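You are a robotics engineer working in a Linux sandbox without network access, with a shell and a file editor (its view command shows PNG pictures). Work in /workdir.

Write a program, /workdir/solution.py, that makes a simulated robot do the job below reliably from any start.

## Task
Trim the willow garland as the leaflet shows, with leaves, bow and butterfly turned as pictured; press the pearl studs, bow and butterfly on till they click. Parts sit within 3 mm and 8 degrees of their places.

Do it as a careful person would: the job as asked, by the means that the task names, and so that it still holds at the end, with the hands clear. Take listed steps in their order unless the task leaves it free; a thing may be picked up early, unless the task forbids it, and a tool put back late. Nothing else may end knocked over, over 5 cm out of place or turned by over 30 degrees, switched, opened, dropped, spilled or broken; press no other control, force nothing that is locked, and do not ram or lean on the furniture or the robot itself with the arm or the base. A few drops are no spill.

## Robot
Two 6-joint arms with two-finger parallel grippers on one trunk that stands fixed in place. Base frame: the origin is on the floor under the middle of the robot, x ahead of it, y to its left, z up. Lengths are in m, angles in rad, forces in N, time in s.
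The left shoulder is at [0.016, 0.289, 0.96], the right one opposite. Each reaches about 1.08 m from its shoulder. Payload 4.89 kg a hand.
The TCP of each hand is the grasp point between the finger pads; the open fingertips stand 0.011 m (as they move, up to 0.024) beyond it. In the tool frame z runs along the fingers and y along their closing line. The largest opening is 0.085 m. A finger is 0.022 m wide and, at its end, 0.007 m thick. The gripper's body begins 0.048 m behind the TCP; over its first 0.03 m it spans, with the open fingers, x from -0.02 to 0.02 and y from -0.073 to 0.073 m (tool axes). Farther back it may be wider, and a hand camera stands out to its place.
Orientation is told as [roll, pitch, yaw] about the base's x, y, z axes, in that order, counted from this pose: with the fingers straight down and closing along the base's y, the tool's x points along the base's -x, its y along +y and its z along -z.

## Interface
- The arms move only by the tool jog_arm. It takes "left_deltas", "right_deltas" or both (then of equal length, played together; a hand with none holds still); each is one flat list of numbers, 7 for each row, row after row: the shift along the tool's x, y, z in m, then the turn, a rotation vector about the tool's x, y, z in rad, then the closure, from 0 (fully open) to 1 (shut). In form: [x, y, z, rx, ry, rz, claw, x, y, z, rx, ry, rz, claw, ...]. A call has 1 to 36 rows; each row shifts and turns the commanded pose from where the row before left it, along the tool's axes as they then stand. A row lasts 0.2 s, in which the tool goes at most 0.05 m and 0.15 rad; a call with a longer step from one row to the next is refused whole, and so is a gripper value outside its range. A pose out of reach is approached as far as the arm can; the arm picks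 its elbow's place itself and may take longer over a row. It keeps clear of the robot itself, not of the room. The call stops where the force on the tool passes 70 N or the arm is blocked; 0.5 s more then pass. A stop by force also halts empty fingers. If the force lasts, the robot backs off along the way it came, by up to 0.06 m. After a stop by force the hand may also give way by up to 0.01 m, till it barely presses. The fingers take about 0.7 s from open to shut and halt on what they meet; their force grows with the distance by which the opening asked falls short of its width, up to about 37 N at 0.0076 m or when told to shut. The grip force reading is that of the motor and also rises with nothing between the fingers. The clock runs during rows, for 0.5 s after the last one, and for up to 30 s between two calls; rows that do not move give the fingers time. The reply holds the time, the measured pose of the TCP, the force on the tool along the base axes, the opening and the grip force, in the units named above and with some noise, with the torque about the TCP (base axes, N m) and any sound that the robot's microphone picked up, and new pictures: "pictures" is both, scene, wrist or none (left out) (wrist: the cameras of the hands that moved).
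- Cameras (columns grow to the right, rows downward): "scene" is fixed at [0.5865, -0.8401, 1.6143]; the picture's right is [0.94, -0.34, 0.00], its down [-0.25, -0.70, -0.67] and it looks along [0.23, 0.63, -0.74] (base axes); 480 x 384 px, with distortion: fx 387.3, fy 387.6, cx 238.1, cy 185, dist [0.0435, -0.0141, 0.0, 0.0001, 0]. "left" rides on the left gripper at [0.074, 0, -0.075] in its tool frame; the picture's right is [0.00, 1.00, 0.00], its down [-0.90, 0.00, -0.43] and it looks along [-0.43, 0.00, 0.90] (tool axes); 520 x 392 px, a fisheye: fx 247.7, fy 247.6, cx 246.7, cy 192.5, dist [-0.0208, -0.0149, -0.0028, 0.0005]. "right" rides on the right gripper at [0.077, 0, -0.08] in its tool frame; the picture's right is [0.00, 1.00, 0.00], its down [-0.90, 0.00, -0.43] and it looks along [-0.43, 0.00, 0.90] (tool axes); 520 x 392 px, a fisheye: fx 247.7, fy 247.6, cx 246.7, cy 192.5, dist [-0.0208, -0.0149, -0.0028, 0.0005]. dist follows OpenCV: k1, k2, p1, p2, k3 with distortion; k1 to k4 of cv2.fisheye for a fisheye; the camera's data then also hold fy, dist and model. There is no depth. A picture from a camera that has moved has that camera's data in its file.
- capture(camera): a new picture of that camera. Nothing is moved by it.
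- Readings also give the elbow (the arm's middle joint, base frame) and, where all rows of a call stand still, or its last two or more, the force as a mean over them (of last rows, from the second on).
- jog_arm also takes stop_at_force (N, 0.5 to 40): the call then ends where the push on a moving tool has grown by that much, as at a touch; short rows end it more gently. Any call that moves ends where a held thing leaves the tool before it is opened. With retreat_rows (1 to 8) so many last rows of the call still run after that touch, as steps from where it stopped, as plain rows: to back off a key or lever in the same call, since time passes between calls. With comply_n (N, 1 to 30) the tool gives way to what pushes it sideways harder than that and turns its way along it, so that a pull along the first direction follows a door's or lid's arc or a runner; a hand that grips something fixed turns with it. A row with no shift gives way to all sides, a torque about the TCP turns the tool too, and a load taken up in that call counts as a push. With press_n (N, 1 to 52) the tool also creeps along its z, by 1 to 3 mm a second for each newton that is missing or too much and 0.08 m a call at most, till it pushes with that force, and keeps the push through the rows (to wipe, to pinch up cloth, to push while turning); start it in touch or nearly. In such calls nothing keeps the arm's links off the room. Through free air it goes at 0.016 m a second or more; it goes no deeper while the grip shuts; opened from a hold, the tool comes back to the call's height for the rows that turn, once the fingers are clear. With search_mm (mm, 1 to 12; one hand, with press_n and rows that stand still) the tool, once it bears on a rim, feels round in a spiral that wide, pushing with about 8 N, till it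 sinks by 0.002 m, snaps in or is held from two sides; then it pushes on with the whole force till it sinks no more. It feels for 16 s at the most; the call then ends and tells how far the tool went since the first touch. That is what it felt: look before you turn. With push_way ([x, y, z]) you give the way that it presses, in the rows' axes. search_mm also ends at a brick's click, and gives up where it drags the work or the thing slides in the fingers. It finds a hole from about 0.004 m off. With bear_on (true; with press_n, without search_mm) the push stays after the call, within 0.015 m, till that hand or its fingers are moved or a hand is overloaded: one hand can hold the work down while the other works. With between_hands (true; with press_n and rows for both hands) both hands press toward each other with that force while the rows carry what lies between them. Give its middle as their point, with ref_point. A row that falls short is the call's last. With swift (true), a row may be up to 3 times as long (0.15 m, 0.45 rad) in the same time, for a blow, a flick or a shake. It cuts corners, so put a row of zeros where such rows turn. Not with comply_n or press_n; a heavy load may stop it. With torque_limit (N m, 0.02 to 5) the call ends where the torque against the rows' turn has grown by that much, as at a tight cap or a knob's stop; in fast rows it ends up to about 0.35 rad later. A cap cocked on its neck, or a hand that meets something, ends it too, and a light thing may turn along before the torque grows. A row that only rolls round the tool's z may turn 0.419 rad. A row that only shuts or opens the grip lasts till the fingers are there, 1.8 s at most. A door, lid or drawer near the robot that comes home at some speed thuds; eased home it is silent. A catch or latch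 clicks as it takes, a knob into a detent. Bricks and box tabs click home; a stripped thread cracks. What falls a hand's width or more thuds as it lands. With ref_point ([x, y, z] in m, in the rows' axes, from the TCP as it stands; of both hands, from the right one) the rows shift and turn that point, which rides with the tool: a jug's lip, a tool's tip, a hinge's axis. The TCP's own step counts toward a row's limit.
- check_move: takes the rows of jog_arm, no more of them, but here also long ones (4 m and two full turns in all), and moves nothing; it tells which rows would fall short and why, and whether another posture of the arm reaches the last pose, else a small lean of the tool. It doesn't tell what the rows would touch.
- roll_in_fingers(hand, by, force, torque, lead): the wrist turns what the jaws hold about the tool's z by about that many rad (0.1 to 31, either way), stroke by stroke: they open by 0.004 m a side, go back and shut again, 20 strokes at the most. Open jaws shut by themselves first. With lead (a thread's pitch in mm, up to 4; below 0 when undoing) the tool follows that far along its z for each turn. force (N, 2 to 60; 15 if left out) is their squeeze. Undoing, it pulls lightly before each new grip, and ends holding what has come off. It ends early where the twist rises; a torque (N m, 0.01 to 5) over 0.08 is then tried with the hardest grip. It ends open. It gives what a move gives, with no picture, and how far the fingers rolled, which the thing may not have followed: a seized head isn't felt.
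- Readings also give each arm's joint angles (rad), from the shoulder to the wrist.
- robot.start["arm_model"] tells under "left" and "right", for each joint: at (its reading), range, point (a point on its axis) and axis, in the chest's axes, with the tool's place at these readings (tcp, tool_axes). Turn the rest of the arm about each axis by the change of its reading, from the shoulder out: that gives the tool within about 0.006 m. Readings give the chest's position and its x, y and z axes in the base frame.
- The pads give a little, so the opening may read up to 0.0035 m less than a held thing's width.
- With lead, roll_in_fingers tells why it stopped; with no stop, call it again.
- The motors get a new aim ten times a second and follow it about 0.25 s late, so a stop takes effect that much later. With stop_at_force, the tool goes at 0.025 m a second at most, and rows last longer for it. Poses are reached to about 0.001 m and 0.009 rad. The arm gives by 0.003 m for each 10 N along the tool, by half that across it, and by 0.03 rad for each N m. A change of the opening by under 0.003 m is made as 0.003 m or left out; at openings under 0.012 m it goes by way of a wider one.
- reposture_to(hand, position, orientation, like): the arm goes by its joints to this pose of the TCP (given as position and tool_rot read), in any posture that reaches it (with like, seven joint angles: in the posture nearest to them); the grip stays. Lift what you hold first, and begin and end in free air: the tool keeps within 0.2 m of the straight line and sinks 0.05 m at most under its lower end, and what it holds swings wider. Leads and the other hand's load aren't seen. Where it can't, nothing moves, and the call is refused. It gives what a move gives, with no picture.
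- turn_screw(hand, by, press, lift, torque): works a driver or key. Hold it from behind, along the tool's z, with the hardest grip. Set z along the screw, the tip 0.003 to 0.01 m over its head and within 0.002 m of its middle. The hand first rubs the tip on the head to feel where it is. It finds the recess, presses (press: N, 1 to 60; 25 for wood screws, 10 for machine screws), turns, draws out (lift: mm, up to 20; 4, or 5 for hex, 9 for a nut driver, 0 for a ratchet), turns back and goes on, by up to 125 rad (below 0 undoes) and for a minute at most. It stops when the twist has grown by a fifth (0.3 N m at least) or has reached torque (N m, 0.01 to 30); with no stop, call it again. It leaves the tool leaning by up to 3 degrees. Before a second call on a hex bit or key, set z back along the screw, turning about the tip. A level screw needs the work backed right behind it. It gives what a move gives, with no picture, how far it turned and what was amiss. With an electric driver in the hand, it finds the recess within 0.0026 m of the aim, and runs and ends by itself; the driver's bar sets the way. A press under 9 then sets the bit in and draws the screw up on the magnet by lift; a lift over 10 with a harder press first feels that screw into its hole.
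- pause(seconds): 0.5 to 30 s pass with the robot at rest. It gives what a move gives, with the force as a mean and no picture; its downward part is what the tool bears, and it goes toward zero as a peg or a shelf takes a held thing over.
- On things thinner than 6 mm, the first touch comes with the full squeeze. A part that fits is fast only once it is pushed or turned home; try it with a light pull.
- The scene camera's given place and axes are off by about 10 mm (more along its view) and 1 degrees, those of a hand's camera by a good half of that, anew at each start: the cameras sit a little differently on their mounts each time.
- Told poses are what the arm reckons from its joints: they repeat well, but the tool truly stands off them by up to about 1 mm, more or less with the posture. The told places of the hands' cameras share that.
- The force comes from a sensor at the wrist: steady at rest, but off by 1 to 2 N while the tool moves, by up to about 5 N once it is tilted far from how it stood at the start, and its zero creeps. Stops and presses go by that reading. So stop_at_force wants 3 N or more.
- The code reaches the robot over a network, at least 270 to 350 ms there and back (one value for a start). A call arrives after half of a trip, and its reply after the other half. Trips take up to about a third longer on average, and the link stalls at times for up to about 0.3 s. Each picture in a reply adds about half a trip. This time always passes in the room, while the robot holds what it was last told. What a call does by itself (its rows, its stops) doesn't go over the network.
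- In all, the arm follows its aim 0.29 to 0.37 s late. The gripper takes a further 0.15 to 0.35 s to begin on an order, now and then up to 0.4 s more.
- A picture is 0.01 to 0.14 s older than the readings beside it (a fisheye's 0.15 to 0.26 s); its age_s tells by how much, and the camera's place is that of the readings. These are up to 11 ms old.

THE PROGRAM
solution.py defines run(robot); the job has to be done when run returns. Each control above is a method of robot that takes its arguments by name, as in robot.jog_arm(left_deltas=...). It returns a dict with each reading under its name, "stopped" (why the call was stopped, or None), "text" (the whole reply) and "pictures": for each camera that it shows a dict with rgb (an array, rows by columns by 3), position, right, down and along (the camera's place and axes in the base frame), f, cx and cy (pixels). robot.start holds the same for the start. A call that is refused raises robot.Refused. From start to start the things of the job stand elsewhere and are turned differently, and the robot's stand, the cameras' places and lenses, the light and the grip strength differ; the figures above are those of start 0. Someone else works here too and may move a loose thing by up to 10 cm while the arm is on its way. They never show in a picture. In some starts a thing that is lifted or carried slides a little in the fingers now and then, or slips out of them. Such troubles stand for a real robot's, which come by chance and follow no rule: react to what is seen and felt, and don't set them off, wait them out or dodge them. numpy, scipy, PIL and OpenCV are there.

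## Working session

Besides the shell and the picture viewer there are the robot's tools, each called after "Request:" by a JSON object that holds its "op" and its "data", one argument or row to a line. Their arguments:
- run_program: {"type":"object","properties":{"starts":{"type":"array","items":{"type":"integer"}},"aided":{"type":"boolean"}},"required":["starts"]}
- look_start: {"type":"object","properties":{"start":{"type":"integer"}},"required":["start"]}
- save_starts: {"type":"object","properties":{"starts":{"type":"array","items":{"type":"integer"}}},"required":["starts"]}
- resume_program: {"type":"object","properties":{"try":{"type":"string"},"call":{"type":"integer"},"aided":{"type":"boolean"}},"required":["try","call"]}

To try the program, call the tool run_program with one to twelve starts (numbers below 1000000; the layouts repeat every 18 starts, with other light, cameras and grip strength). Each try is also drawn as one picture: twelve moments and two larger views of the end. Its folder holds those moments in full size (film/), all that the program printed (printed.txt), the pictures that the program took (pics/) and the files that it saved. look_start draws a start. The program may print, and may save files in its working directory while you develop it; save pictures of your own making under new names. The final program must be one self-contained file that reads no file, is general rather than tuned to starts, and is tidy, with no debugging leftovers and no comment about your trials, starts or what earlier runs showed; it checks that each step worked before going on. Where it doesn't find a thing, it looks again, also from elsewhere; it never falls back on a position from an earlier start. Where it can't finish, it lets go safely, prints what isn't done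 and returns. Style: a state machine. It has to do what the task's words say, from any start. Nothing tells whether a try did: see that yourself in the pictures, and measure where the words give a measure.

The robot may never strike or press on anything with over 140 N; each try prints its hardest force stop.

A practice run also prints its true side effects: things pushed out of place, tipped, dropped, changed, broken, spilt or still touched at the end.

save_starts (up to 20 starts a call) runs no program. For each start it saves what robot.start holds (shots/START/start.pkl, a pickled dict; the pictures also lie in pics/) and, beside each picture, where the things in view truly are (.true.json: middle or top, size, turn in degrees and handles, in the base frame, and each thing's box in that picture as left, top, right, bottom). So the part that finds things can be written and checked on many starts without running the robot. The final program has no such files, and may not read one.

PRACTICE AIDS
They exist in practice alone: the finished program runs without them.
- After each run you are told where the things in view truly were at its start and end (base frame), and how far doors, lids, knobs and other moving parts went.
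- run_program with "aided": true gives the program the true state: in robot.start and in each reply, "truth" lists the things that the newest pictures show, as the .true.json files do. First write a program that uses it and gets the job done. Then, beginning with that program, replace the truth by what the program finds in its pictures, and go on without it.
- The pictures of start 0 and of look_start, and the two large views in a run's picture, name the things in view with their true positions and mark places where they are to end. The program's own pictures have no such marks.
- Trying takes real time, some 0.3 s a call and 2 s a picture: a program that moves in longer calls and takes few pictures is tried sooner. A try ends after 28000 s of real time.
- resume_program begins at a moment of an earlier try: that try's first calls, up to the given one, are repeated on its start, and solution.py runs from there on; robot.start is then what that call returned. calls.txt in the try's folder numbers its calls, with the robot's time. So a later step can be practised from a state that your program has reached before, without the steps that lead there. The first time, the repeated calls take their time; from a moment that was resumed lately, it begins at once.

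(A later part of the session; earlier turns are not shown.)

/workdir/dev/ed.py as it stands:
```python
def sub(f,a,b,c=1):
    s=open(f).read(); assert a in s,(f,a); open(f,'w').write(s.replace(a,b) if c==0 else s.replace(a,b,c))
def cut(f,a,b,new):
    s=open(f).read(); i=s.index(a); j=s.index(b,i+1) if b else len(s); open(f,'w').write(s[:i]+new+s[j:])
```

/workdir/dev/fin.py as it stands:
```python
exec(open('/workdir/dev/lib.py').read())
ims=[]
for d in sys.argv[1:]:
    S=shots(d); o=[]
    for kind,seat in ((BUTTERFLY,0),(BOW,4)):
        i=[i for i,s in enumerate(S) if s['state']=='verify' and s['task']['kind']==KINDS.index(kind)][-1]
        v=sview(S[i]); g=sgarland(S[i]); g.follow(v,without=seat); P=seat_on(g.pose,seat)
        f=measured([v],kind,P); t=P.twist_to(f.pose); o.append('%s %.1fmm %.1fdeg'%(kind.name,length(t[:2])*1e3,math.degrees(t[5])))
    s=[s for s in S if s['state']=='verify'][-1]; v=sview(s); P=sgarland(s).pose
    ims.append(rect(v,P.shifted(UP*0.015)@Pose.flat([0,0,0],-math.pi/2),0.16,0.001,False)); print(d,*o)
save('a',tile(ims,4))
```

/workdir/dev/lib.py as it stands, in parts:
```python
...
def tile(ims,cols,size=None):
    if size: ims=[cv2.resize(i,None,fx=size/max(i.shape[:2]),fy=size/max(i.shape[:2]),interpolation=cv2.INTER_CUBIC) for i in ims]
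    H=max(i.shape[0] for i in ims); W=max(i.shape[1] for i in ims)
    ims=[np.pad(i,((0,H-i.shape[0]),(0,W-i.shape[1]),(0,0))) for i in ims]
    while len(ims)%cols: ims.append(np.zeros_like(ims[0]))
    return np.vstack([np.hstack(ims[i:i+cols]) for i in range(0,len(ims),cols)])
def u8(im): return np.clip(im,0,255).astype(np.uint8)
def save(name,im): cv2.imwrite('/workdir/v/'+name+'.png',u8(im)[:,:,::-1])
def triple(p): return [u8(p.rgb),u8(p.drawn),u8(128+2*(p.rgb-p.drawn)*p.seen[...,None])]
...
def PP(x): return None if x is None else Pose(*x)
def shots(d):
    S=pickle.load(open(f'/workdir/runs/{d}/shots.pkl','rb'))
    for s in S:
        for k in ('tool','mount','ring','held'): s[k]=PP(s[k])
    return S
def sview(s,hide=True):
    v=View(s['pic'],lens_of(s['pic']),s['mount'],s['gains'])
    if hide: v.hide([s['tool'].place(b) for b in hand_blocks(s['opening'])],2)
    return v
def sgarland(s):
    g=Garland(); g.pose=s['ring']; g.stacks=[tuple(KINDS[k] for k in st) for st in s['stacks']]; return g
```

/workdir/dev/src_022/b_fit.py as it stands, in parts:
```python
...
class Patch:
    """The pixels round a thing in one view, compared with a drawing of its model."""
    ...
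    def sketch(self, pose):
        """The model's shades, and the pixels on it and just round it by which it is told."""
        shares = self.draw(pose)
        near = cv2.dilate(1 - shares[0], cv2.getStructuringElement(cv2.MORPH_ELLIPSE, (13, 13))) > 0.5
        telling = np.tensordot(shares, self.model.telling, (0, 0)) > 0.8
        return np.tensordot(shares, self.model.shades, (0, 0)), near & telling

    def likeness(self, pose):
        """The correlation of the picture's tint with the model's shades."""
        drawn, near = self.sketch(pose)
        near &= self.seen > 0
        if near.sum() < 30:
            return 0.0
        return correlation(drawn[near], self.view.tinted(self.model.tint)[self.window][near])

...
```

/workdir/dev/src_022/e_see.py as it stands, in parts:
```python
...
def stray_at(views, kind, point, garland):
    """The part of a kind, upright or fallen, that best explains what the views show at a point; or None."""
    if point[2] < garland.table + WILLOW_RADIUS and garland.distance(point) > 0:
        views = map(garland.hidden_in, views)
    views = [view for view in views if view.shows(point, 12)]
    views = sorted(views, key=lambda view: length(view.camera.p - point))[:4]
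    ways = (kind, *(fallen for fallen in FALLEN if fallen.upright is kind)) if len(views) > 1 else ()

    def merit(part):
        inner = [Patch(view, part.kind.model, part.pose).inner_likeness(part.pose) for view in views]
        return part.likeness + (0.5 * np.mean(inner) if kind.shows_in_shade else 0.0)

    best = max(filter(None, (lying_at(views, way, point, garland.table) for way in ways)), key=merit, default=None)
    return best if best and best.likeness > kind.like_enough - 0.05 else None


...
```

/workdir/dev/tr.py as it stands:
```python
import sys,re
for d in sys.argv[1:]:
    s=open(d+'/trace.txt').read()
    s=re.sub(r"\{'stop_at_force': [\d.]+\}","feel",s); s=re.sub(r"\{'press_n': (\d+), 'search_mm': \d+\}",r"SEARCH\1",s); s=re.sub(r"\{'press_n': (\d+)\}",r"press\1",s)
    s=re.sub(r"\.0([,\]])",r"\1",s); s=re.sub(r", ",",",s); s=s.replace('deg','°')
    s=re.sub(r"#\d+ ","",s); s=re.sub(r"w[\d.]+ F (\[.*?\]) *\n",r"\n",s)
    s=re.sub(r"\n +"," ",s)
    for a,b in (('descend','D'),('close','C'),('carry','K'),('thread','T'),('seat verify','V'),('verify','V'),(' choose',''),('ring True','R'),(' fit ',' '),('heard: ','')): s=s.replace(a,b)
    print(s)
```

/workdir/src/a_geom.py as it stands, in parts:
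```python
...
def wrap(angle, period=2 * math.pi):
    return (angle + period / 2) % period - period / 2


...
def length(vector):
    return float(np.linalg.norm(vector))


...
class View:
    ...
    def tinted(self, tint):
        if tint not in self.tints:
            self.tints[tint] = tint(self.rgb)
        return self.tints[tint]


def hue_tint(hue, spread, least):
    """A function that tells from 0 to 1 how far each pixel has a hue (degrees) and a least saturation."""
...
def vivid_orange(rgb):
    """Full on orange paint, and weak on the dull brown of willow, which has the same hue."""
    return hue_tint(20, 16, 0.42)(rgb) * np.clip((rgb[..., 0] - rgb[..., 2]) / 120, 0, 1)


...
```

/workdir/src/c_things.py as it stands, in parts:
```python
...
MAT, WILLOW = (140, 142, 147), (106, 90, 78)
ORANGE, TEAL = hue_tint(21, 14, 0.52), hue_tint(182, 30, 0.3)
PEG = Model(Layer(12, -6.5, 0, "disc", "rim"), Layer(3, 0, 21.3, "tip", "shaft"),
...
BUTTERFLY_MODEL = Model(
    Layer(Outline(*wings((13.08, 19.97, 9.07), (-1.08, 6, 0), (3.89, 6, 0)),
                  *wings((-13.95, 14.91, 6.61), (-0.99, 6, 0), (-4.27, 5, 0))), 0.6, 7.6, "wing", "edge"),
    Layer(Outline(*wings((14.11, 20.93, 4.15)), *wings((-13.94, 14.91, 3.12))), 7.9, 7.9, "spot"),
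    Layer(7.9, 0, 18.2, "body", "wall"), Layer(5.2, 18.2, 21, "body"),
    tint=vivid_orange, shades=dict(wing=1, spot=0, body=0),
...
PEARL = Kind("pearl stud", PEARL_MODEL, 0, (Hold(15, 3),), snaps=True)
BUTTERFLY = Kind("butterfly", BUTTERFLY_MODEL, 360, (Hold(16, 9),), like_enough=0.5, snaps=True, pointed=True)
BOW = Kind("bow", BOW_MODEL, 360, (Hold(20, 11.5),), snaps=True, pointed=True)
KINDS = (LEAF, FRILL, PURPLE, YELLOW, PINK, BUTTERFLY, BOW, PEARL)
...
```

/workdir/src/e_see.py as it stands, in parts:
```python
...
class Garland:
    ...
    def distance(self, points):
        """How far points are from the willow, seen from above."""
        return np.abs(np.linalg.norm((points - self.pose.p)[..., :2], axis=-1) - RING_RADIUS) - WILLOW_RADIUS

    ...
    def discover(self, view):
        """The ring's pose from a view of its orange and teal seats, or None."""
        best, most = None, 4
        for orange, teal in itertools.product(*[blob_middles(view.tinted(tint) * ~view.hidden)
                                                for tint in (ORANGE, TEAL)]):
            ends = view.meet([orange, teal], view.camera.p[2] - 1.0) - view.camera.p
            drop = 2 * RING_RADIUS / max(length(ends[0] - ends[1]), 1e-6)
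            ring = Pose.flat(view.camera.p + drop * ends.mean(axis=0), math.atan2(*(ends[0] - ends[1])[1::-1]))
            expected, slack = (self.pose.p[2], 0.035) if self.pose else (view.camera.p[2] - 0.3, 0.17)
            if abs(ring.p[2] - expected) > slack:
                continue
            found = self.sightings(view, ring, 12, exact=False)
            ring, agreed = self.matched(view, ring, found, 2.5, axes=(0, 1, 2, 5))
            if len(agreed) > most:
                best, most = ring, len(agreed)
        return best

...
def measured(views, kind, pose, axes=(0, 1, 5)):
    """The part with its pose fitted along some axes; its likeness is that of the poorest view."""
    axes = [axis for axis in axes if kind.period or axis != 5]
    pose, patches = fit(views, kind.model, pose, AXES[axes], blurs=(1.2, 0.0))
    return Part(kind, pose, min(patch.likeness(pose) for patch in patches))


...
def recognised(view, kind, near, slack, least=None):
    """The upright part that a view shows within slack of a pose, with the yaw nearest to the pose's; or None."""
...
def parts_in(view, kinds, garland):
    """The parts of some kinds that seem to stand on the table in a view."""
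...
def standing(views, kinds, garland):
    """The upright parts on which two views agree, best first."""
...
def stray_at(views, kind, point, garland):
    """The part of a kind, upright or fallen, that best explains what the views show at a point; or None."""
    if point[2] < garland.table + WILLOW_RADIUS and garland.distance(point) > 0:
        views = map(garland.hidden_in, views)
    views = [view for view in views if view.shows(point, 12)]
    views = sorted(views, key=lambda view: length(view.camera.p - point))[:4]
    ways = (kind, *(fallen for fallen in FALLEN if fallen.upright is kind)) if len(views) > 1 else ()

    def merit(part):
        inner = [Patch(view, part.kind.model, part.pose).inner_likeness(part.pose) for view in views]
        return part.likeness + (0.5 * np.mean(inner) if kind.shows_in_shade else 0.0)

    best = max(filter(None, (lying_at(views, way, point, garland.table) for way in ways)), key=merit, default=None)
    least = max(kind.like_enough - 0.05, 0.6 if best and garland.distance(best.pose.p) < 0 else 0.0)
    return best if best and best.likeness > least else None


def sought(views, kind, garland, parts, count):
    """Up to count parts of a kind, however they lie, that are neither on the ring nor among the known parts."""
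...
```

```bash
cd /workdir; for s in 71 2006 2002; do echo "#### $s"; python dev/tr.py runs/026_start$s | grep -E '@@|!!|SLIDE|HALT|ALIGN|butterfly' | cut -c1-560; done; python dev/fin.py a runs/026_start* 2>&1 | tail -8
```

```text
#### 71
== 210s right leaf pair (994.4,-260.4) seat 7 yaw 0 tilt 14 spin 0  cost 1.2 s33 0.98 (-0.1,0.5) -0.1° D feel z26.9  s34 0.00 (0,0.0) 0.0° !! the fingers did not come down round the leaf pair search_near s38 R 4 (-1.4,0.5) 0.1° s35-38 sought [leaf pair 0.96 (1013,-314.6) z0 lean0 yaw37] 12s
@@ SLIDE (15,100.0) in reach False crowd 0.000 s79 R 6 (0.1,-1.2) -0.2° feel z30.4  feel z30.5  !! the ring had to be slid aside
== 573s right pink flower (785.8,-320.3) seat 5 yaw 0 tilt 0 spin 120  cost 0.0 s80 0.94 (0,0.1) 0.2° D feel z22.9  s81 0.92 (-0.4,0.1) 0.1° C K s82 hand 0.98 x-0.1 z0.0 p-0.1 y-0.2 s82 ring False 5 (0,0.0) 0.0° !! the ring is not where it was refind_ring s83 R 6 (-0.3,0.7) 0.0° K s84 hand 0.94 x-0.0 z0.0 p0.1 y0.1 s84 R 5 (-0.2,0.2) -0.0° T feel h-0.0 (-0.2,-0.5)  V s85 R 5 (0.3,0.2) 0.0° s85 0.87 (-0.1,0.3) -0.0° judge
== SLIDE left pearl stud (629.8,260.0) hold (-96.8,-40.1,-3.4) shift (-7.7,18.5) cost 0.4 room 125 s86 R 6 (0.2,-1.6) -0.1° feel z30.4  feel z30.7  !! the ring had to be slid aside search_near s90 R 6 (0.5,-1.8) -0.8° s87-90 sought [pearl stud 0.98 (630.6,260.0) z0 lean0 yaw0] 2s
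== 1014s right butterfly (838.6,-383.2) seat None yaw 20 tilt 0 spin 0 to (743,-270.5) yaw-20 lean0 cost 1.6 s130 0.61 (0.7,0.3) 0.2° D feel z33.6  s131 0.61 (-0.1,0.1) -0.1° C set_down feel h0.1 (0.1,0.4) w15.5 F [0,0,1] touch
== 1038s left butterfly (743,-270.5) seat 0 yaw 340 tilt 20 spin 0  cost 1.6 s132 0.97 (-0.1,-0.1) -0.3° D feel z35.3  s133 0.94 (-0,0.3) 0.1° C K s134 hand 0.95 x0.9 z-0.3 p-2.2 y0.0 s134 R 3 (0.2,-1.7) 0.4° T feel h8.7 (-0.6,-0.7) w15.5 F [0,0,2] touch press8 h8.7 (-0.5,-0.7)  SEARCH8 h0.8 (0.3,-1.2) w15.5 F [-0,0,3] sank straighten s135 hand 0.81 x-0.5 z1.1 p-2.2 y-1.5 seat press5 h1.7 (-0.2,-1.1)  press16 h1.5 (-0,-1.1)  press4 h1.7 (-0,-1.0)  press25 h-0.7 (-0.2,-0.8) w15.5 F [-5,2,22]  snap press4 h-0.7 (-0.2,-0.8)  V s136 R 4 (-0.7,-0.4) -0.4° s13
#### 2006
== 233s right leaf pair (735.8,-377.6) seat 7 yaw 0 tilt 0 spin 0  cost 0.3 s37 0.98 (-0.1,0.3) -0.1° D feel z27.8 w32.6 F [-0,0,1] touch !! the fingers did not come down round the leaf pair search_near s41 R 5 (-0.3,-0.1) 0.0° s38-41 sought [leaf pair 0.97 (755.6,-400.6) z0 lean0 yaw100] 12s
@@ SLIDE (15,100.0) in reach True crowd 0.004 s58 R 6 (-0.1,0.1) 0.1° feel z30.7  feel z31.2  !! the ring had to be slid aside
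== 407s left purple flower (684,235.2) seat 1 yaw 300 tilt 0 spin 0  cost 0.0 s59 0.96 (-0.4,-0.1) 0.1° D feel z22.5  s60 0.96 (0,0.1) -0.1° C K s61 hand 0.96 x0.1 z0.0 p-0.1 y0.1 s61 ring False 5 (0,0.0) 0.0° !! the ring is not where it was refind_ring s62 ring False 7 (0,0.0) 0.0° s63 ring False 5 (0,0.0) 0.0° s64 ring False 6 (0,0.0) 0.0° s65 ring False 5 (0,0.0) 0.0° s66 R 8 (-0.2,-0.2) 0.1° K s67 hand 0.98 x0.0 z0.0 p0.1 y0.1 s67 R 5 (-0.1,-0.0) -0.0° T feel h0.5 (-0.4,-0.0)  V s68 R 4 (-0.5,0.5) 0.1° s68 0.97 (0.1,0.2) -0.2° judge
== 876s right butterfly (913.7,-368.4) seat None yaw 270 tilt 0 spin 0 to (765.4,-271.8) yaw70 lean0 cost 2.3 s116 0.96 (0.5,-0.3) -0.0° D feel z32.9  s117 0.95 (0.1,0.1) -0.2° C set_down feel h-0.1 (-0.2,-0.4) w16.0 F [-0,0,1] touch
== 899s left butterfly (765.4,-271.8) seat 0 yaw 260 tilt 20 spin 0  cost 2.3 s118 0.96 (-0.2,0.1) -0.0° D feel z34.6  s119 0.95 (-0.1,-0.0) -0.0° C K s120 hand 0.94 x-0.1 z0.0 p0.2 y3.2 s120 R 3 (-0,-0.3) 0.0° T feel h7.8 (0,-0.3) w15.7 F [0,2,-1] touch press8 h0.9 (0.4,-0.3)  straighten s121 hand 0.91 x0.1 z0.0 p-0.0 y-0.1 seat press5 h1.0 (-0.7,-0.3)  press16 h0.8 (-0.2,-0.3)  press4 h1.0 (-0.2,-0.4)  press25 h-1.6 (-0.4,-0.4) w15.7 F [-5,4,22]  snap press4 h-1.6 (-0.4,-0.4)  V s122 ring False 2 (0,0.0) 0.0° s122 0.89 (-0.3,-0.2) 0.2° judge inspect s1
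#### 2002
@@ SLIDE (15,-100.0) in reach True crowd 0.038 s57 R 6 (-0.7,0.8) -0.0° feel z30.5  feel z30.6  !! the ring had to be slid aside
== 440s right purple flower (790.1,-379.0) seat 7 yaw 0 tilt 0 spin 60  cost 0.0 s60 0.90 (-0.7,-0.3) -2.2° D feel z28.8 w58.5 F [1,-1,3] touch !! the fingers did not come down round the purple flower search_near s64 ring False 5 (0,0.0) 0.0° s61-64 sought [purple flower 0.91 (789.1,-377.0) z5 lean9 yaw50] 6s !! the ring is not where it was refind_ring s65 R 8 (-0.2,0.2) 0.1°
== 469s right purple flower (789.1,-377.0) seat None yaw 240 tilt 8 spin 0 to (792,-441.1) yaw100 lean0 cost 0.1 s66 0.92 (-0,0.7) -0.2° D feel z27.9  s67 0.90 (-0.2,0.4) -0.0° C set_down feel h1.3 (0.3,-0.5) w47.7 F [1,0,1] touch !! the purple flower had to be set straight search_near s71 R 6 (-1.3,0.2) 0.2° s68-71 sought [purple flower 0.94 (792.9,-442.5) z0 lean0 yaw40] 2s
== SLIDE right yellow flower (792.7,-276.8) hold (-96.8,-40.1,-3.4) shift (-9,-39.2) cost 0.6 room -26 s86 R 6 (0.6,2.1) 0.4° feel z30.1  feel z29.9  !! the ring had to be slid aside search_near s90 R 7 (0.4,-2.6) -1.1° s87-90 sought [yellow flower 0.92 (787.9,-378.5) z0 lean0 yaw-0] 12s
== SLIDE right yellow flower (787.9,-378.5) hold (-96.8,-40.1,-3.4) shift (29.4,39.9) cost 0.6 room -17 s97 R 6 (0.6,0.3) -0.1° feel z30.1  feel z30.7  !! the ring had to be slid aside search_near s101 R 7 (0.5,-2.0) -1.0° s98-101 sought [yellow flower 0.96 (787.3,-379.2) z0 lean0 yaw-0] 6s
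== 1021s right butterfly (897.6,-386.5) seat 0 yaw 90 tilt 0 spin 0  cost 0.8 s132 0.97 (0.2,-0.5) 0.1° D feel z33.2  s133 0.96 (-0,-0.0) 0.2° C K s134 hand 0.95 x0.1 z0.0 p-0.1 y0.1 s134 R 5 (-0.3,-0.1) 0.0° T feel h2.6 (0.3,-0.2)  straighten s135 hand 0.94 x-0.0 z0.0 p0.0 y-0.0 seat press5 h1.2 (0.2,-0.6)  press16 h1.0 (0.4,-0.5)  press4 h1.2 (0.3,-0.5)  press25 h0.8 (0.6,-0.5)  press4 h0.1 (0.3,-0.4) w15.9 F [-1,-1,5]  snap V s136 R 6 (-0,-0.1) 0.1° s136 0.90 (0.4,0.4) -0.4° judge
== 1070s left bow (860,208.2) seat 4 yaw 100 tilt 8 spin 0  cost 0.7 s137 0.95 (-0.1,0.2) 0.1° D feel z36.7  s138 0.94 (-0.4,0.1) -0.1° C K s139 hand 0.90 x-0.3 z0.0 p0.1 y-0.0 s139 R 4 (0.2,-0.5) -0.3° T feel h3.0 (-0.3,0.1)  straighten s140 hand 0.88 x-0.2 z0.0 p-0.0 y0.3 seat press5 h1.3 (-0.6,-0.0)  press16 h1.1 (-0.2,-0.4)  press4 h1.2 (-0.1,-0.3)  press25 h0.8 (0,-0.4)  press4 h-0.3 (-0.1,-0.1) w19.5 F [-2,1,4]  snap V s141 R 5 (-0,0.0) 0.0° s141 0.91 (-0.5,-0.2) -1.1° judge inspect s143 R 6 (-0.2,-0.4) -0.1° s143 R 5 (-0.3,0.1) 0.0° leaf1 0.95 0.5
== ALIGN right leaf pair seat 7 offset 40.5 yaw 0 tilt 0 cost 1.0 feel z58.2  {'torque_limit': 0.3} z58.3  inspect s145 R 8 (0.1,1.1) 0.3° s145 R 8 (0.2,-0.1) -0.0° leaf1 0.97 -0.1° leaf3 0.93 -0.6° leaf5 0.97 -0.1° leaf7 0.95 -6.1° !! the leaf pair on seat 7 has been turned
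== ALIGN right leaf pair seat 7 offset 40.5 yaw 0 tilt 0 cost 0.8 feel z59.3  {'torque_limit': 0.3} z59.0  inspect s147 R 8 (0.3,0.2) 0.0° s147 R 8 (0,-0.3) -0.0° leaf1 0.95 -0.3° leaf3 0.93 -0.7° leaf5 0.97 -0.3° leaf7 0.96 3.4° finish report
Traceback (most recent call last):
  File "/workdir/dev/fin.py", line 4, in <module>
    S=shots(d); o=[]
  File "<string>", line 47, in shots
FileNotFoundError: [Errno 2] No such file or directory: '/workdir/runs/a/shots.pkl'
```

```bash
cd /workdir; python dev/fin.py runs/026_start* 2>&1 | tail -8; cat > dev/t52.py <<'EOF'
exec(open('/workdir/dev/lib.py').read())
S=shots('026_start71')
ims=[]
for k in (130,131,132):
    s=S[k]; v=sview(s); P=PP(s['task']['pose']); f=measured([v],BUTTERFLY,P); p=Patch(v,BUTTERFLY_MODEL,f.pose); print(k,f.likeness,p.likeness(f.pose))
    ims+=triple(p)
save('a',tile(ims,3,300))
EOF
python dev/t52.py; grep -n "class Patch" -A95 src/b_fit.py | cut -d- -f2-
```

```text
Traceback (most recent call last):
  File "/workdir/dev/fin.py", line 4, in <module>
    S=shots(d); o=[]
  File "<string>", line 47, in shots
FileNotFoundError: [Errno 2] No such file or directory: '/workdir/runs/runs/026_start2002/shots.pkl'
130 0.6072807312011719 0.6072807312011719
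156:class Patch:
    """The pixels round a thing in one view, compared with a drawing of its model."""

    def __init__(self, view, model, pose, blur=0.0, margin=7):
        self.view, self.model = view, model
        corners = view.project(pose.place(model.hull))
        size = np.array([view.lens.width, view.lens.height])
        margin += 3 * blur
        u0, v0 = np.clip(corners.min(axis=0) - margin, 0, size - 8).astype(int)
        u1, v1 = np.clip(corners.max(axis=0) + margin, [u0 + 8, v0 + 8], size).astype(int)
        self.window = (slice(v0, v1), slice(u0, u1))
        self.rays = view.lens.rays[self.window]
        self.seen = (~view.hidden[self.window]).astype(np.float32)
        self.rgb = blurred(view.rgb[self.window], blur) if blur else view.rgb[self.window]
        self.softness = math.hypot(0.65, blur)
        self.reach = 3.0 + 2.0 * blur
        self.trust = self.seen

    def draw(self, pose):
        shares = self.model.cover(pose.inverse() @ self.view.camera, self.rays, float(self.view.lens.focal[0]))
        return np.array([blurred(share, self.softness) for share in shares])

    def paint(self, shares):
        """Each face's colour at each pixel, taken from where the face shows nearby."""
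        colours = []
        for share in shares:
            weight = share ** 6 * self.trust
            sums = np.dstack([self.rgb * weight[..., None], weight])
            sums = (blurred(sums, self.reach) + 0.01 * cv2.blur(sums, (31, 31))
                    + 0.002 * sums.mean(axis=(0, 1)))
            colours.append(sums[..., :3] / (sums[..., 3:] + 1e-12))
        colours = np.array(colours)
        for _ in range(2):
            miss = self.rgb - np.einsum("kvu,kvuc->vuc", shares, colours)
            for share, colour in zip(shares, colours):
                weight = share * self.trust
                sums = blurred(np.dstack([miss * weight[..., None], weight]), 1.5 * self.reach)
                colour += sums[..., :3] / (sums[..., 3:] + 0.01)
        return colours

    def equations(self, pose, twists):
        """The normal equations for a step along the twists."""
        shares = self.draw(pose)
        colours = self.paint(shares)
        miss = self.rgb - np.einsum("kvu,kvuc->vuc", shares, colours)
        slopes = np.array([np.einsum("kvu,kvuc->vuc", self.draw(pose.moved(twist)) - shares, colours)
                           for twist in twists]).reshape(len(twists), -1)
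        edges = (shares.max(axis=0) < 0.95) * self.seen
        size = np.square(miss).sum(axis=2)
        noise = max(float(np.median(size[edges > 0])) if edges.any() else 0.0, 12.0)
        self.trust = self.seen / (1 + size / (8 * noise))
        weighted = slopes * np.repeat(self.trust.ravel(), 3) / noise
        return weighted @ slopes.T, weighted @ miss.ravel()

    def sketch(self, pose):
        """The model's shades, and the pixels on it and just round it by which it is told."""
        shares = self.draw(pose)
        near = cv2.dilate(1 - shares[0], cv2.getStructuringElement(cv2.MORPH_ELLIPSE, (13, 13))) > 0.5
        telling = np.tensordot(shares, self.model.telling, (0, 0)) > 0.8
        return np.tensordot(shares, self.model.shades, (0, 0)), near & telling

    def likeness(self, pose):
        """The correlation of the picture's tint with the model's shades."""
        drawn, near = self.sketch(pose)
        near &= self.seen > 0
        if near.sum() < 30:
            return 0.0
        return correlation(drawn[near], self.view.tinted(self.model.tint)[self.window][near])

    def inner_likeness(self, pose):
        """The correlation of the picture's lightness with the model's, within its outline."""
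        shares = self.draw(pose)
        inside = (shares[0] < 0.02) & (self.seen > 0)
        if inside.sum() < 30:
            return 0.0
        drawn = np.tensordot(shares, np.array(list(self.model.colours.values()), np.float32), (0, 0))
        return correlation(drawn[inside].sum(axis=1), self.rgb[inside].sum(axis=1))

    def outline_share(self, pose):
        """The share of the model's outline along which the picture has an edge."""
        normal = np.array(np.gradient(self.draw(pose)[0])) * self.seen
        size = np.hypot(*normal)
        slope = np.array(np.gradient(np.log(self.rgb + 25), axis=(0, 1)))
        across = np.linalg.norm(np.einsum("dvu,dvuc->vuc", normal, slope), axis=2)
        return float((size * np.tanh(across / (0.15 * size + 1e-6))).sum() / (size.sum() + 1e-6))


SHIFT, TURN = 0.1 * MM, 0.004
AXES = np.diag([SHIFT] * 3 + [TURN] * 3)


def fit(views, model, pose, twists, slack=None, blurs=(2.0, 0.0)):
    """Moves pose along the twists till the model matches the views.

    slack tells for each twist, in multiples of it, how far the start pose may be off.
    Returns the pose and the last patches.Traceback (most recent call last):
  File "/workdir/dev/t52.py", line 6, in <module>
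    ims+=triple(p)
         ~~~~~~^^^
  File "<string>", line 23, in triple
AttributeError: 'Patch' object has no attribute 'drawn'. Did you mean: 'draw'?
```

View /workdir/v/a.png

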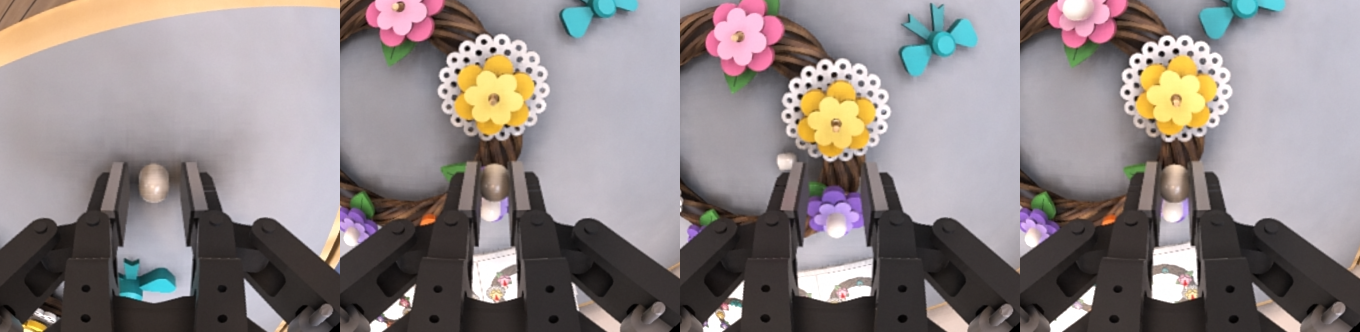

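```bash
cd /workdir; python dev/fin.py $(cd runs; ls -d 026_start*) 2>&1 | tail -8; cat > dev/t52.py <<'EOF'
exec(open('/workdir/dev/lib.py').read())
S=shots('026_start71')
ims=[];im2=[]
for k in (130,131,132):
    s=S[k]; v=sview(s); P=PP(s['task']['pose']); f=measured([v],BUTTERFLY,P); p=Patch(v,BUTTERFLY_MODEL,f.pose)
    ims+=[u8(p.rgb)]; im2+=[u8(255*np.dstack([v.tinted(vivid_orange)[p.window]]*3))]
    d,n=p.sketch(f.pose); w=(d>0.9)&(p.seen>0); hsv=cv2.cvtColor(p.rgb,cv2.COLOR_RGB2HSV)[w]; print(k,f.likeness,np.percentile(hsv,[10,50,90],axis=0).T.round(2).tolist())
save('b',tile(ims+im2,3,260))
EOF
python dev/t52.py
```

```text
026_start2002 butterfly 0.6mm -0.4deg bow 0.5mm -1.1deg
026_start2004 butterfly 0.2mm -0.2deg bow 0.4mm -1.3deg
026_start2006 butterfly 0.3mm 0.2deg bow 0.3mm -0.1deg
026_start2010 butterfly 0.1mm 0.9deg bow 0.1mm 0.6deg
026_start47 butterfly 0.3mm -0.7deg bow 0.4mm -0.7deg
026_start71 butterfly 0.2mm -1.4deg bow 0.4mm 0.1deg
130 0.6072807312011719 [[27.22, 33.98, 37.51], [0.41, 0.58, 0.67], [244.64, 251.6, 253.59]]
131 0.9128584861755371 [[19.09, 21.97, 25.39], [0.6, 0.71, 0.75], [80.55, 231.71, 252.6]]
132 0.9699176549911499 [[22.27, 23.36, 24.27], [0.66, 0.75, 0.79], [205.72, 219.18, 228.79]]
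```

View /workdir/v/b.png

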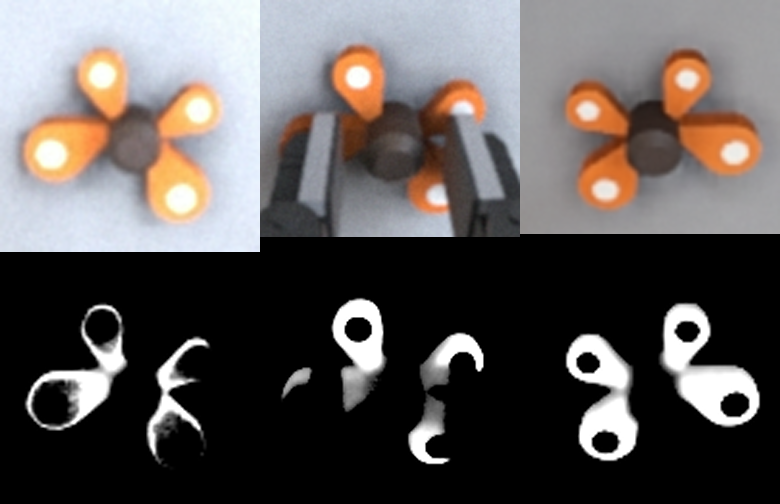

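```bash
cd /workdir; sed -n 140,238p src/a_geom.py; cat > dev/t54.py <<'EOF'
exec(open('/workdir/dev/lib.py').read())
seen={}
for f in sorted(glob.glob('/workdir/runs/0*/shots.pkl')):
    d=f.split('/')[3]; n=d.split('start')[1]
    if n in seen or int(d[:3])<15: continue
    S=shots(d); r=[]
    for h in ('left','right'):
        C=[s for s in S if s['state']=='calibrate' and s['hand']==h][6:12]
        A=[s for s in S if s['state']=='approach' and s['hand']==h]
        clip=lambda s:float((s['pic']['rgb'][20:200,120:400].max(axis=2)>=245).mean())
        med=lambda s:float(np.median(s['pic']['rgb'][20:200,120:400]))
        r.append((h[0],int(max(map(med,C),default=0)),int(max(map(med,A),default=0)),int(min(map(med,C+A),default=0))))
    seen[n]=(d,r)
L=sorted(((x[1],x[2],x[3],d,x[0]) for d,r in seen.values() for x in r),reverse=True)
print(len(L)); print(L[:12]); print(L[-6:])
EOF
python dev/t54.py
```

```text
def white_balance(rgb):
    """The gains that take out the colour cast which a picture's greys show."""
    pixels = np.asarray(rgb, np.float32)[::4, ::4, :3].reshape(-1, 3)
    low, high = pixels.min(axis=1), pixels.max(axis=1)
    greys = pixels[(high - low < 0.22 * high) & (low > 50) & (high < 245)]
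    cast = np.median(greys / greys[:, 1:2], axis=0) if len(greys) > 200 else np.ones(3)
    return (np.array([0.99, 1.0, 1.03]) / cast).astype(np.float32)


class View:
    """A picture with its camera's place; mount corrects the place that the robot tells."""

    def __init__(self, picture, lens, mount=None, gains=1.0):
        self.rgb = np.asarray(picture["rgb"], np.float32)[..., :3] * gains
        self.lens = lens
        axes = np.array([picture["right"], picture["down"], picture["along"]], float).T
        self.told = Pose(np.array(picture["position"], float), Rotation.from_matrix(axes).as_matrix())
        self.camera = self.told @ mount if mount else self.told
        self.hidden = ~lens.usable
        self.tints = {}

    def project(self, points):
        return self.lens.project(self.camera.local(points))

    def meet(self, pixels, height):
        """Where the pixels' rays meet a level plane."""
        rays = self.lens.ray(np.asarray(pixels, float)) @ self.camera.R.T
        return self.camera.p + rays * (height - self.camera.p[2]) / np.minimum(rays[..., 2:], -1e-3)

    def shows(self, points, border=0):
        """Which points are in the picture with nothing known in front of them."""
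        local = self.camera.local(points)
        u, v = np.moveaxis(np.round(self.lens.project(local)).astype(int), -1, 0)
        return self.lens.shows(local, border) & ~self.hidden[v % self.lens.height, u % self.lens.width]

    def hide(self, bodies, margin):
        """Marks the pixels that some convex bodies cover, each given by its corners."""
        mask = np.zeros(self.hidden.shape, np.uint8)
        for corners in bodies:
            cv2.fillConvexPoly(mask, cv2.convexHull(np.round(self.project(corners)).astype(np.int32)), 1)
        self.hidden = self.hidden | (cv2.dilate(mask, np.ones((2 * margin + 1,) * 2, np.uint8)) > 0)

    def without(self, bodies, margin):
        """A copy with some bodies hidden."""
        view = copy.copy(self)
        view.hide(bodies, margin)
        return view

    def tinted(self, tint):
        if tint not in self.tints:
            self.tints[tint] = tint(self.rgb)
        return self.tints[tint]


def hue_tint(hue, spread, least):
    """A function that tells from 0 to 1 how far each pixel has a hue (degrees) and a least saturation."""
    def tint(rgb):
        h, s, v = cv2.split(cv2.cvtColor(rgb, cv2.COLOR_RGB2HSV))
        return (np.clip(3 - 3 * np.abs(wrap(h - hue, 360)) / spread, 0, 1)
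                * np.clip((s - least) / 0.1, 0, 1) * np.clip((v - 20) / 20, 0, 1))
    return tint


def vivid_orange(rgb):
    """Full on orange paint, and weak on the dull brown of willow, which has the same hue."""
    return hue_tint(20, 16, 0.42)(rgb) * np.clip((rgb[..., 0] - rgb[..., 2]) / 120, 0, 1)


def paleness(rgb):
    """From 0 where a pixel is coloured or dark to 1 where it is white or light grey."""
    _, s, v = cv2.split(cv2.cvtColor(rgb, cv2.COLOR_RGB2HSV))
    return np.clip((0.24 - s) / 0.1, 0, 1) * np.clip((v - 70) / 40, 0, 1)


def lightness(rgb):
    return 120 * np.log(rgb.min(axis=2) / 40 + 1)


def white_knobs(rgb):
    """How far each pixel is pale and lighter than the ground; long light strips count as ground."""
    level, slant = cv2.GaussianBlur(lightness(rgb), (0, 0), 0.8), np.eye(37, dtype=np.uint8)
    lines = (np.ones((1, 51), np.uint8), np.ones((51, 1), np.uint8), slant, slant[::-1].copy())
    ground = np.max([cv2.morphologyEx(level, cv2.MORPH_OPEN, line) for line in lines], axis=0)
    return np.tanh((level - ground) / 10) * paleness(rgb)


def eyelets(rgb):
    """How far each pixel is a small dark spot in something pale."""
    kernel = cv2.getStructuringElement(cv2.MORPH_ELLIPSE, (11, 11))
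    depth = cv2.morphologyEx(lightness(rgb), cv2.MORPH_BLACKHAT, kernel)
    return 3 * np.tanh(depth / 35) * cv2.morphologyEx(paleness(rgb), cv2.MORPH_CLOSE, kernel)


def whiteness(rgb):
    return 1.5 * (rgb.min(axis=2) / 255) ** 3


def true_colour(rgb):
    return rgb
86
[(233, 252, 169, '015_start71', 'r'), (233, 227, 165, '015_start78', 'l'), (226, 222, 161, '016_start1004', 'r'), (223, 220, 153, '016_start1009', 'l'), (218, 229, 137, '015_start56', 'l'), (215, 216, 164, '021_start118', 'l'), (215, 202, 147, '015_start82', 'l'), (211, 203, 148, '016_start1011', 'r'), (211, 166, 155, '024_start2008', 'l'), (209, 225, 163, '015_start63', 'r'), (205, 227, 156, '021_start118', 'r'), (203, 195, 158, '023_start2004', 'r')]
[(164, 167, 117, '021_start107', 'r'), (164, 163, 149, '023_start2010', 'r'), (163, 167, 118, '015_start84', 'r'), (158, 165, 117, '016_start1001', 'l'), (156, 159, 113, '025_start47', 'l'), (148, 159, 108, '016_start1008', 'r')]
```

```bash
cd /workdir; cat > dev/t55.py <<'EOF'
exec(open('/workdir/dev/lib.py').read())
cv2.setNumThreads(1)
target=float(sys.argv[1])
for d in sys.argv[2:]:
    S=shots(d); g=sgarland([s for s in S if s['state']=='approach'][0]); g.stacks=[()]*8
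    for h in ('left','right'):
        C=[s for s in S if s['state']=='calibrate' and s['hand']==h][6:12]
        m=max(float(np.median(s['pic']['rgb'][20:200,120:400])) for s in C)
        V=[]
        for s in C:
            s=dict(s); s['pic']=dict(s['pic']); s['pic']['rgb']=u8(s['pic']['rgb']*(target/m if target else 1)); V.append(sview(s))
        P=standing(V,KINDS,g); o={}
        for p in P: o.setdefault(p.kind.name[:4],[]).append(int(100*p.likeness))
        print(d[4:],h[0],int(m),' '.join(k+':'+','.join(map(str,v)) for k,v in sorted(o.items())),flush=True)
EOF
python dev/t55.py 260 015_start71 015_start78 016_start1004 016_start1009 > /tmp/a.txt & python dev/t55.py 260 015_start56 015_start63 016_start1011 016_start1001 > /tmp/b.txt; wait; cat /tmp/a.txt /tmp/b.txt
```

```text
start71 l 193 bow:96 leaf:97,92 pear:79 purp:96 yell:95,80
start71 r 233 butt:58 leaf:95,88 pear:95,91,90,82 pink:94 purp:95 yell:95
start78 l 233 bow:96 lace:76 leaf:97,77 pear:97,93 pink:96,94 purp:96 yell:96,96
start78 r 189 bow:92 butt:80 lace:93 leaf:96,96,92 pear:96,95,82,72 pink:94 purp:96 yell:94
start1004 l 184 bow:95 leaf:97,74 pear:97 purp:97,96 yell:84
start1004 r 226 butt:72 lace:84 leaf:96,92 pear:97,96,95,79 pink:95 purp:96 yell:96
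start1009 l 223 bow:94 leaf:94,87 pear:98,97,96,96 pink:78 purp:97,94 yell:94,91
start1009 r 184 butt:60 leaf:97,86 pear:98,98 pink:81 purp:96 yell:93
start56 l 218 bow:95 leaf:96,94,92 pear:77,77,76 purp:96,94 yell:90
start56 r 191 butt:65 lace:79 leaf:96,75 pear:97,96,94 pink:95 purp:95 yell:96
start63 l 177 bow:95 leaf:95 pear:97,95,74 purp:97 yell:93,92
start63 r 209 butt:73 lace:84 leaf:97,81 pear:97,97,93 pink:94 purp:96 yell:96
start1011 l 171 bow:95 leaf:96 pear:97,96 purp:97,95 yell:95
start1011 r 211 bow:95 butt:60 leaf:97,96,80 pear:97,97,75,74 pink:88 purp:96,96 yell:95
start1001 l 158 bow:95 lace:97 leaf:96 pear:98,96 purp:96,96 yell:93
start1001 r 185 bow:95 lace:88 leaf:97,93 pear:98,95,95,72 pink:90 purp:96 yell:86
```

```bash
cd /workdir; cp -r src dev/src_026; cat > dev/x.py <<'EOF'
exec(open('/workdir/dev/ed.py').read())
cut("src/a_geom.py","def vivid_orange","def paleness",'''def vivid_orange(rgb):
    """Full on orange paint, also where glare yellows it, and weak on the dull brown of willow."""
    glare = np.clip((rgb[..., 0] / rgb[..., 0].max() - 0.9) / 0.05, 0, 1)
    hues = np.maximum(hue_tint(20, 16, 0.42)(rgb), glare * hue_tint(33, 15, 0.33)(rgb))
    return hues * np.clip((rgb[..., 0] - rgb[..., 2]) / 120, 0, 1)


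''')
EOF
python dev/x.py
sed -i 's/P=standing(V,KINDS,g)/P=standing(V,(BUTTERFLY,),g)/; s/    for h in (.left.,.right.):/    for h in ("left","right"):/' dev/t55.py
(python dev/t55.py 260 015_start71 015_start78 016_start1004 016_start1009 015_start56 015_start63 016_start1011 016_start1001 | tr '\n' ';') > /tmp/a.txt & (python dev/t55.py 0 015_start71 015_start78 016_start1004 016_start1009 015_start56 015_start63 016_start1011 016_start1001 016_start1008 021_start107 024_start2011 | tr '\n' ';') > /tmp/b.txt; wait; cat /tmp/a.txt; echo; echo; cat /tmp/b.txt
cat > dev/t56.py <<'EOF'
exec(open('/workdir/dev/lib.py').read())
cv2.setNumThreads(1)
OLD=ORANGE
for d in sys.argv[1:]:
    S=shots(d); g=sgarland([s for s in S if s['state']=='approach'][0]); g.stacks=[()]*8; o=[]
    C=[s for s in S if s['state']=='find_ring']+[s for h in ('left','right') for s in [s for s in S if s['state']=='calibrate' and s['hand']==h][:6:2]]
    for gain in (0.6,1,1.3,1.6):
      for T in (OLD,vivid_orange):
        ORANGE=T; r=''
        for s in C:
            s=dict(s); s['pic']=dict(s['pic']); s['pic']['rgb']=u8(s['pic']['rgb']*float(gain)); P=g.discover(sview(s))
            r+='.' if P is None else 'Y' if length((P.p-g.pose.p)[:2])<0.02 and abs(wrap(P.yaw-g.pose.yaw))<0.1 else 'X'
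        o.append(r)
      o.append('|')
    print(d[4:],*o,flush=True)
EOF
echo; python dev/t56.py 015_start71 015_start78 016_start1004 016_start1009 016_start1008 > /tmp/a.txt & python dev/t56.py 015_start56 015_start63 016_start1011 016_start1001 021_start107 > /tmp/b.txt; wait; cat /tmp/a.txt /tmp/b.txt
```

```text
start71 l 193 ;start71 r 233 butt:78;start78 l 233 ;start78 r 189 butt:71;start1004 l 184 ;start1004 r 226 butt:87;start1009 l 223 ;start1009 r 184 butt:81;start56 l 218 butt:66;start56 r 191 butt:87,51;start63 l 177 ;start63 r 209 butt:80;start1011 l 171 butt:64;start1011 r 211 butt:90;start1001 l 158 ;start1001 r 185 butt:86;

start71 l 193 ;start71 r 233 butt:82;start78 l 233 ;start78 r 189 butt:86;start1004 l 184 ;start1004 r 226 butt:86;start1009 l 223 ;start1009 r 184 butt:89;start56 l 218 butt:72;start56 r 191 butt:92;start63 l 177 ;start63 r 209 butt:91;start1011 l 171 butt:71;start1011 r 211 butt:90;start1001 l 158 ;start1001 r 185 butt:91;start1008 l 194 butt:74;start1008 r 148 butt:87;start107 l 193 ;start107 r 164 butt:96;start2011 l 183 ;start2011 r 196 butt:83;
start71 YYYYYYY YYYYYYY | YYYYYYY YYYYYYY | .YYYYYY YYYYYYY | .YYY... .YYY.YY |
start78 YYYYYYY YYYYYYY | YYYYYYY YYYYYYY | YYY.YYY YYYYYYY | .YY.YYY YYYYYYY |
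start1004 YYYYYYY YYYYYYY | YYYYYYY YYYYYYY | .YYYYYY YYYY.YY | .YYYYY. .YYYYYY |
start1009 YYYYYYY YYYYYYY | YYYYYYY YYYYYYY | .YYYYYY YYYYYYY | ..YY.YY .YYY.YY |
start1008 YYYYYY. YYYYYY. | YYYYYY. YYYYYY. | YYYYYY. YYYYYY. | YYY.Y.. YYYYYY. |
start56 YYYYYYY YYYYYYY | YYYYYYY YYYYYYY | .YYYYYY Y.YYYYY | .YY.YYY YYYYYYY |
start63 YYYYYYY YYYYYYY | YYYYYYY YYYYYYY | .YYYYYY YYYYYYY | .YYY..Y .YYYYYY |
start1011 YYYYYYY YYYYYYY | YYYYYYY YYYYYYY | .YYYYYY YYYYYYY | .YYYY.. YYYYYYY |
start1001 YYYYYYY YYYYYYY | YYYYYYY YYYYYYY | YYYYYYY YYYYYYY | .YYY.Y. YYYYYYY |
start107 YYYYYYY YYYYYYY | YYYYYYY YYYYYYY | YYYYYYY YYYYYYY | .YYYYYY YYYYYYY |
```

```bash
cd /workdir; grep -n "ORANGE\b" src/*.py; cat > dev/x.py <<'EOF'
exec(open('/workdir/dev/ed.py').read())
sub("src/c_things.py","ORANGE, TEAL = hue_tint(21, 14, 0.52), hue_tint(182, 30, 0.3)","TEAL = hue_tint(182, 30, 0.3)")
sub("src/e_see.py","for tint in (ORANGE, TEAL)","for tint in (vivid_orange, TEAL)")
EOF
python dev/x.py
cat > dev/t57.py <<'EOF'
exec(open('/workdir/dev/lib.py').read())
cv2.setNumThreads(1)
for d in sys.argv[1:]:
    S=shots(d); g=sgarland([s for s in S if s['state']=='approach'][0]); g.stacks=[()]*8
    T=[s for s in S if s['task'] and s['task']['kind']==5][0]['task']['pose'][0]; o=[]
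    for h in ('left','right'):
        C=[s for s in S if s['state']=='calibrate' and s['hand']==h][6:12]
        for s in C:
            for p in parts_in(sview(s),(BUTTERFLY,),g):
                o.append(('%d' if length(p.pose.p-T)<0.01 else 'F%d')%(100*p.likeness))
    # near views
    n=[]
    for s in S:
        if s['task'] and s['task']['kind']==5 and s['state'] in('approach','verify'):
            P=PP(s['task']['pose']); f=recognised(sview(s),BUTTERFLY,P,0.015,0.3); n.append(s['state'][0]+('%d/%.0f'%(100*f.likeness,math.degrees(wrap(f.pose.yaw-P.yaw))) if f else '-'))
    print(d[4:],*o,'|',*n,flush=True)
EOF
L=($(cd runs; ls -d 015_* 016_* 026_*)); python dev/t57.py ${L[@]:0:15} > /tmp/a.txt & python dev/t57.py ${L[@]:15} > /tmp/b.txt; wait; cat /tmp/a.txt /tmp/b.txt
```

```text
src/c_things.py:30:ORANGE, TEAL = hue_tint(21, 14, 0.52), hue_tint(182, 30, 0.3)
src/e_see.py:133:                                                for tint in (ORANGE, TEAL)]):
start56 72 80 87 84 94 92 | a97/0 v87/-0
start62 F55 85 87 92 93 86 | a89/0 v86/-0
start63 F56 78 91 91 | a90/-0 v85/1
start68 91 83 F58 78 F57 91 93 | a96/-0 a91/-0 v84/-0
start71 77 82 68 78 83 72 | a93/0 v81/1
start72 85 F57 86 76 88 79 66 91 81 | a94/0 v86/-0
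start73 93 93 86 | a97/-0 a97/0 v88/2
start75 84 85 84 90 80 78 93 88 | a96/-0 a87/-1 v86/2
start76 78 84 F53 89 84 94 84 | a96/0 v87/-1
start78 F56 F58 80 87 86 | a92/0 a96/-1 v87/1
start82 F57 88 85 85 83 93 88 | a96/0 v87/2
start84 76 F67 87 94 90 86 96 90 | a96/-0 v88/-0
start1001 F52 83 87 79 94 91 | a97/-0 a97/1 v87/-1
start1002 78 F61 77 86 94 87 83 95 87 | a96/0 v86/-0
start1003 F52 F51 86 81 85 90 82 | a96/-0 a96/3 v87/-1
start1004 F59 89 70 72 86 88 | a95/-0 a90/0 v81/-1
start1005 86 F55 93 F54 91 | a92/-0 a94/1 v84/0
start1006 81 F55 85 87 91 82 78 95 90 | a96/0 v86/-1
start1007 F55 83 92 80 76 91 79 | a96/0 v85/1
start1008 74 79 80 87 77 75 93 87 | a95/-0 v87/0
start1009 82 89 91 84 | a97/0 a96/0 v84/-1
start1010 67 F55 70 F61 87 83 94 90 | a96/0 v85/-0
start1011 71 77 87 86 75 78 93 90 | a96/-0 a88/0 v84/0
start1013 77 86 84 | a95/0 a96/-1 v87/-1
start2002 F53 74 84 89 86 95 89 | a96/0 v90/-0
start2004 F57 86 91 90 | a94/0 a97/-8 v88/-0
start2006 F54 84 86 91 94 84 | a96/-0 a97/-0 v89/0
start2010 74 F57 76 84 94 88 83 96 88 | a96/-0 v88/0
start47 F54 86 87 74 92 91 | a96/1 a97/1 v87/-1
start71 F59 77 84 67 78 83 72 | a89/0 a97/-0 v87/-2
```

```bash
cd /workdir; grep -n "sought.*\[butterfly 0.\(5[13]\|48\|7[58]\)" runs/0*/trace.txt | cut -c1-200
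```

```text
runs/017_start62/trace.txt:489:     s170-173 sought [butterfly 0.51 (898.8,13.9) z12 lean19 yaw6] [butterfly 0.94 (884.1,-250.5) z0 lean0 yaw31] 25s
runs/017_start71/trace.txt:481:     s175-178 sought [butterfly 0.78 (831.6,-378.0) z0 lean0 yaw-26] 9s
runs/017_start71/trace.txt:496:     s181-184 sought [butterfly 0.75 (840.9,-290.4) z0 lean0 yaw-24] 20s
runs/018_start72/trace.txt:444:     s209-212 sought [butterfly 0.78 (987.9,-258.1) z13 lean37 yaw52] 12s
runs/019_start68/trace.txt:567:     s232-235 sought [butterfly 0.53 (913.6,30.9) z13 lean18 yaw9] [butterfly 0.90 (874.1,-238.6) z0 lean0 yaw99] 18s
runs/025_start71/trace.txt:497:     s169-174 sought [butterfly 0.48 (940.8,105.3) z30 lean24 yaw109] [butterfly 0.66 (838.7,-383.1) z0 lean0 yaw-31] 17s
```

```bash
cd /workdir; cat > dev/x.py <<'EOF'
exec(open('/workdir/dev/ed.py').read())
sub("src/e_see.py","""    least = max(kind.like_enough - 0.05, 0.6 if best and garland.distance(best.pose.p) < 0 else 0.0)
    return best if best and best.likeness > least else None
""","""    return best if best and best.likeness > kind.like_enough - 0.05 else None
""")
sub("src/c_things.py","like_enough=0.5,","like_enough=0.64,")
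EOF
python dev/x.py
cat > dev/t58.py <<'EOF'
exec(open('/workdir/dev/lib.py').read())
cv2.setNumThreads(1)
BUTTERFLY.like_enough=0.45
for a in sys.argv[1:]:
    d,i,j=a.split(':'); S=shots(d); V=[sview(s) for s in S[int(i):int(j)+1]]; g=sgarland(S[int(j)+1])
    print(a,[('%.2f'%p.likeness,p.pose.p.round(3).tolist(),'%.0f'%math.degrees(p.pose.lean)) for p in sought(V,BUTTERFLY,g,[],2)],flush=True)
EOF
python dev/t58.py 017_start62:170:173 017_start71:175:178 017_start71:181:184 018_start72:209:212 > /tmp/a.txt & python dev/t58.py 019_start68:232:235 025_start71:169:174 025_start71:175:188 025_start71:163:168 > /tmp/b.txt; wait; cat /tmp/a.txt /tmp/b.txt
```

```text
017_start62:170:173 [('0.95', [0.884, -0.251, 0.74], '0'), ('0.56', [0.89, 0.013, 0.764], '12')]
017_start71:175:178 [('0.88', [0.832, -0.378, 0.741], '0'), ('0.50', [1.004, -0.449, 0.738], '30')]
017_start71:181:184 [('0.50', [0.937, -0.024, 0.773], '21'), ('0.87', [0.841, -0.29, 0.741], '0')]
018_start72:209:212 [('0.81', [0.988, -0.258, 0.753], '37'), ('0.41', [0.912, -0.077, 0.769], '37')]
019_start68:232:235 [('0.56', [0.905, 0.025, 0.765], '4'), ('0.94', [0.874, -0.239, 0.74], '0')]
025_start71:169:174 [('0.49', [0.941, 0.106, 0.772], '24'), ('0.75', [0.839, -0.383, 0.741], '0'), ('0.68', [1.005, -0.448, 0.736], '25')]
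025_start71:175:188 [('0.79', [0.838, -0.384, 0.741], '0'), ('0.63', [1.197, -0.41, 0.736], '38')]
025_start71:163:168 []
```

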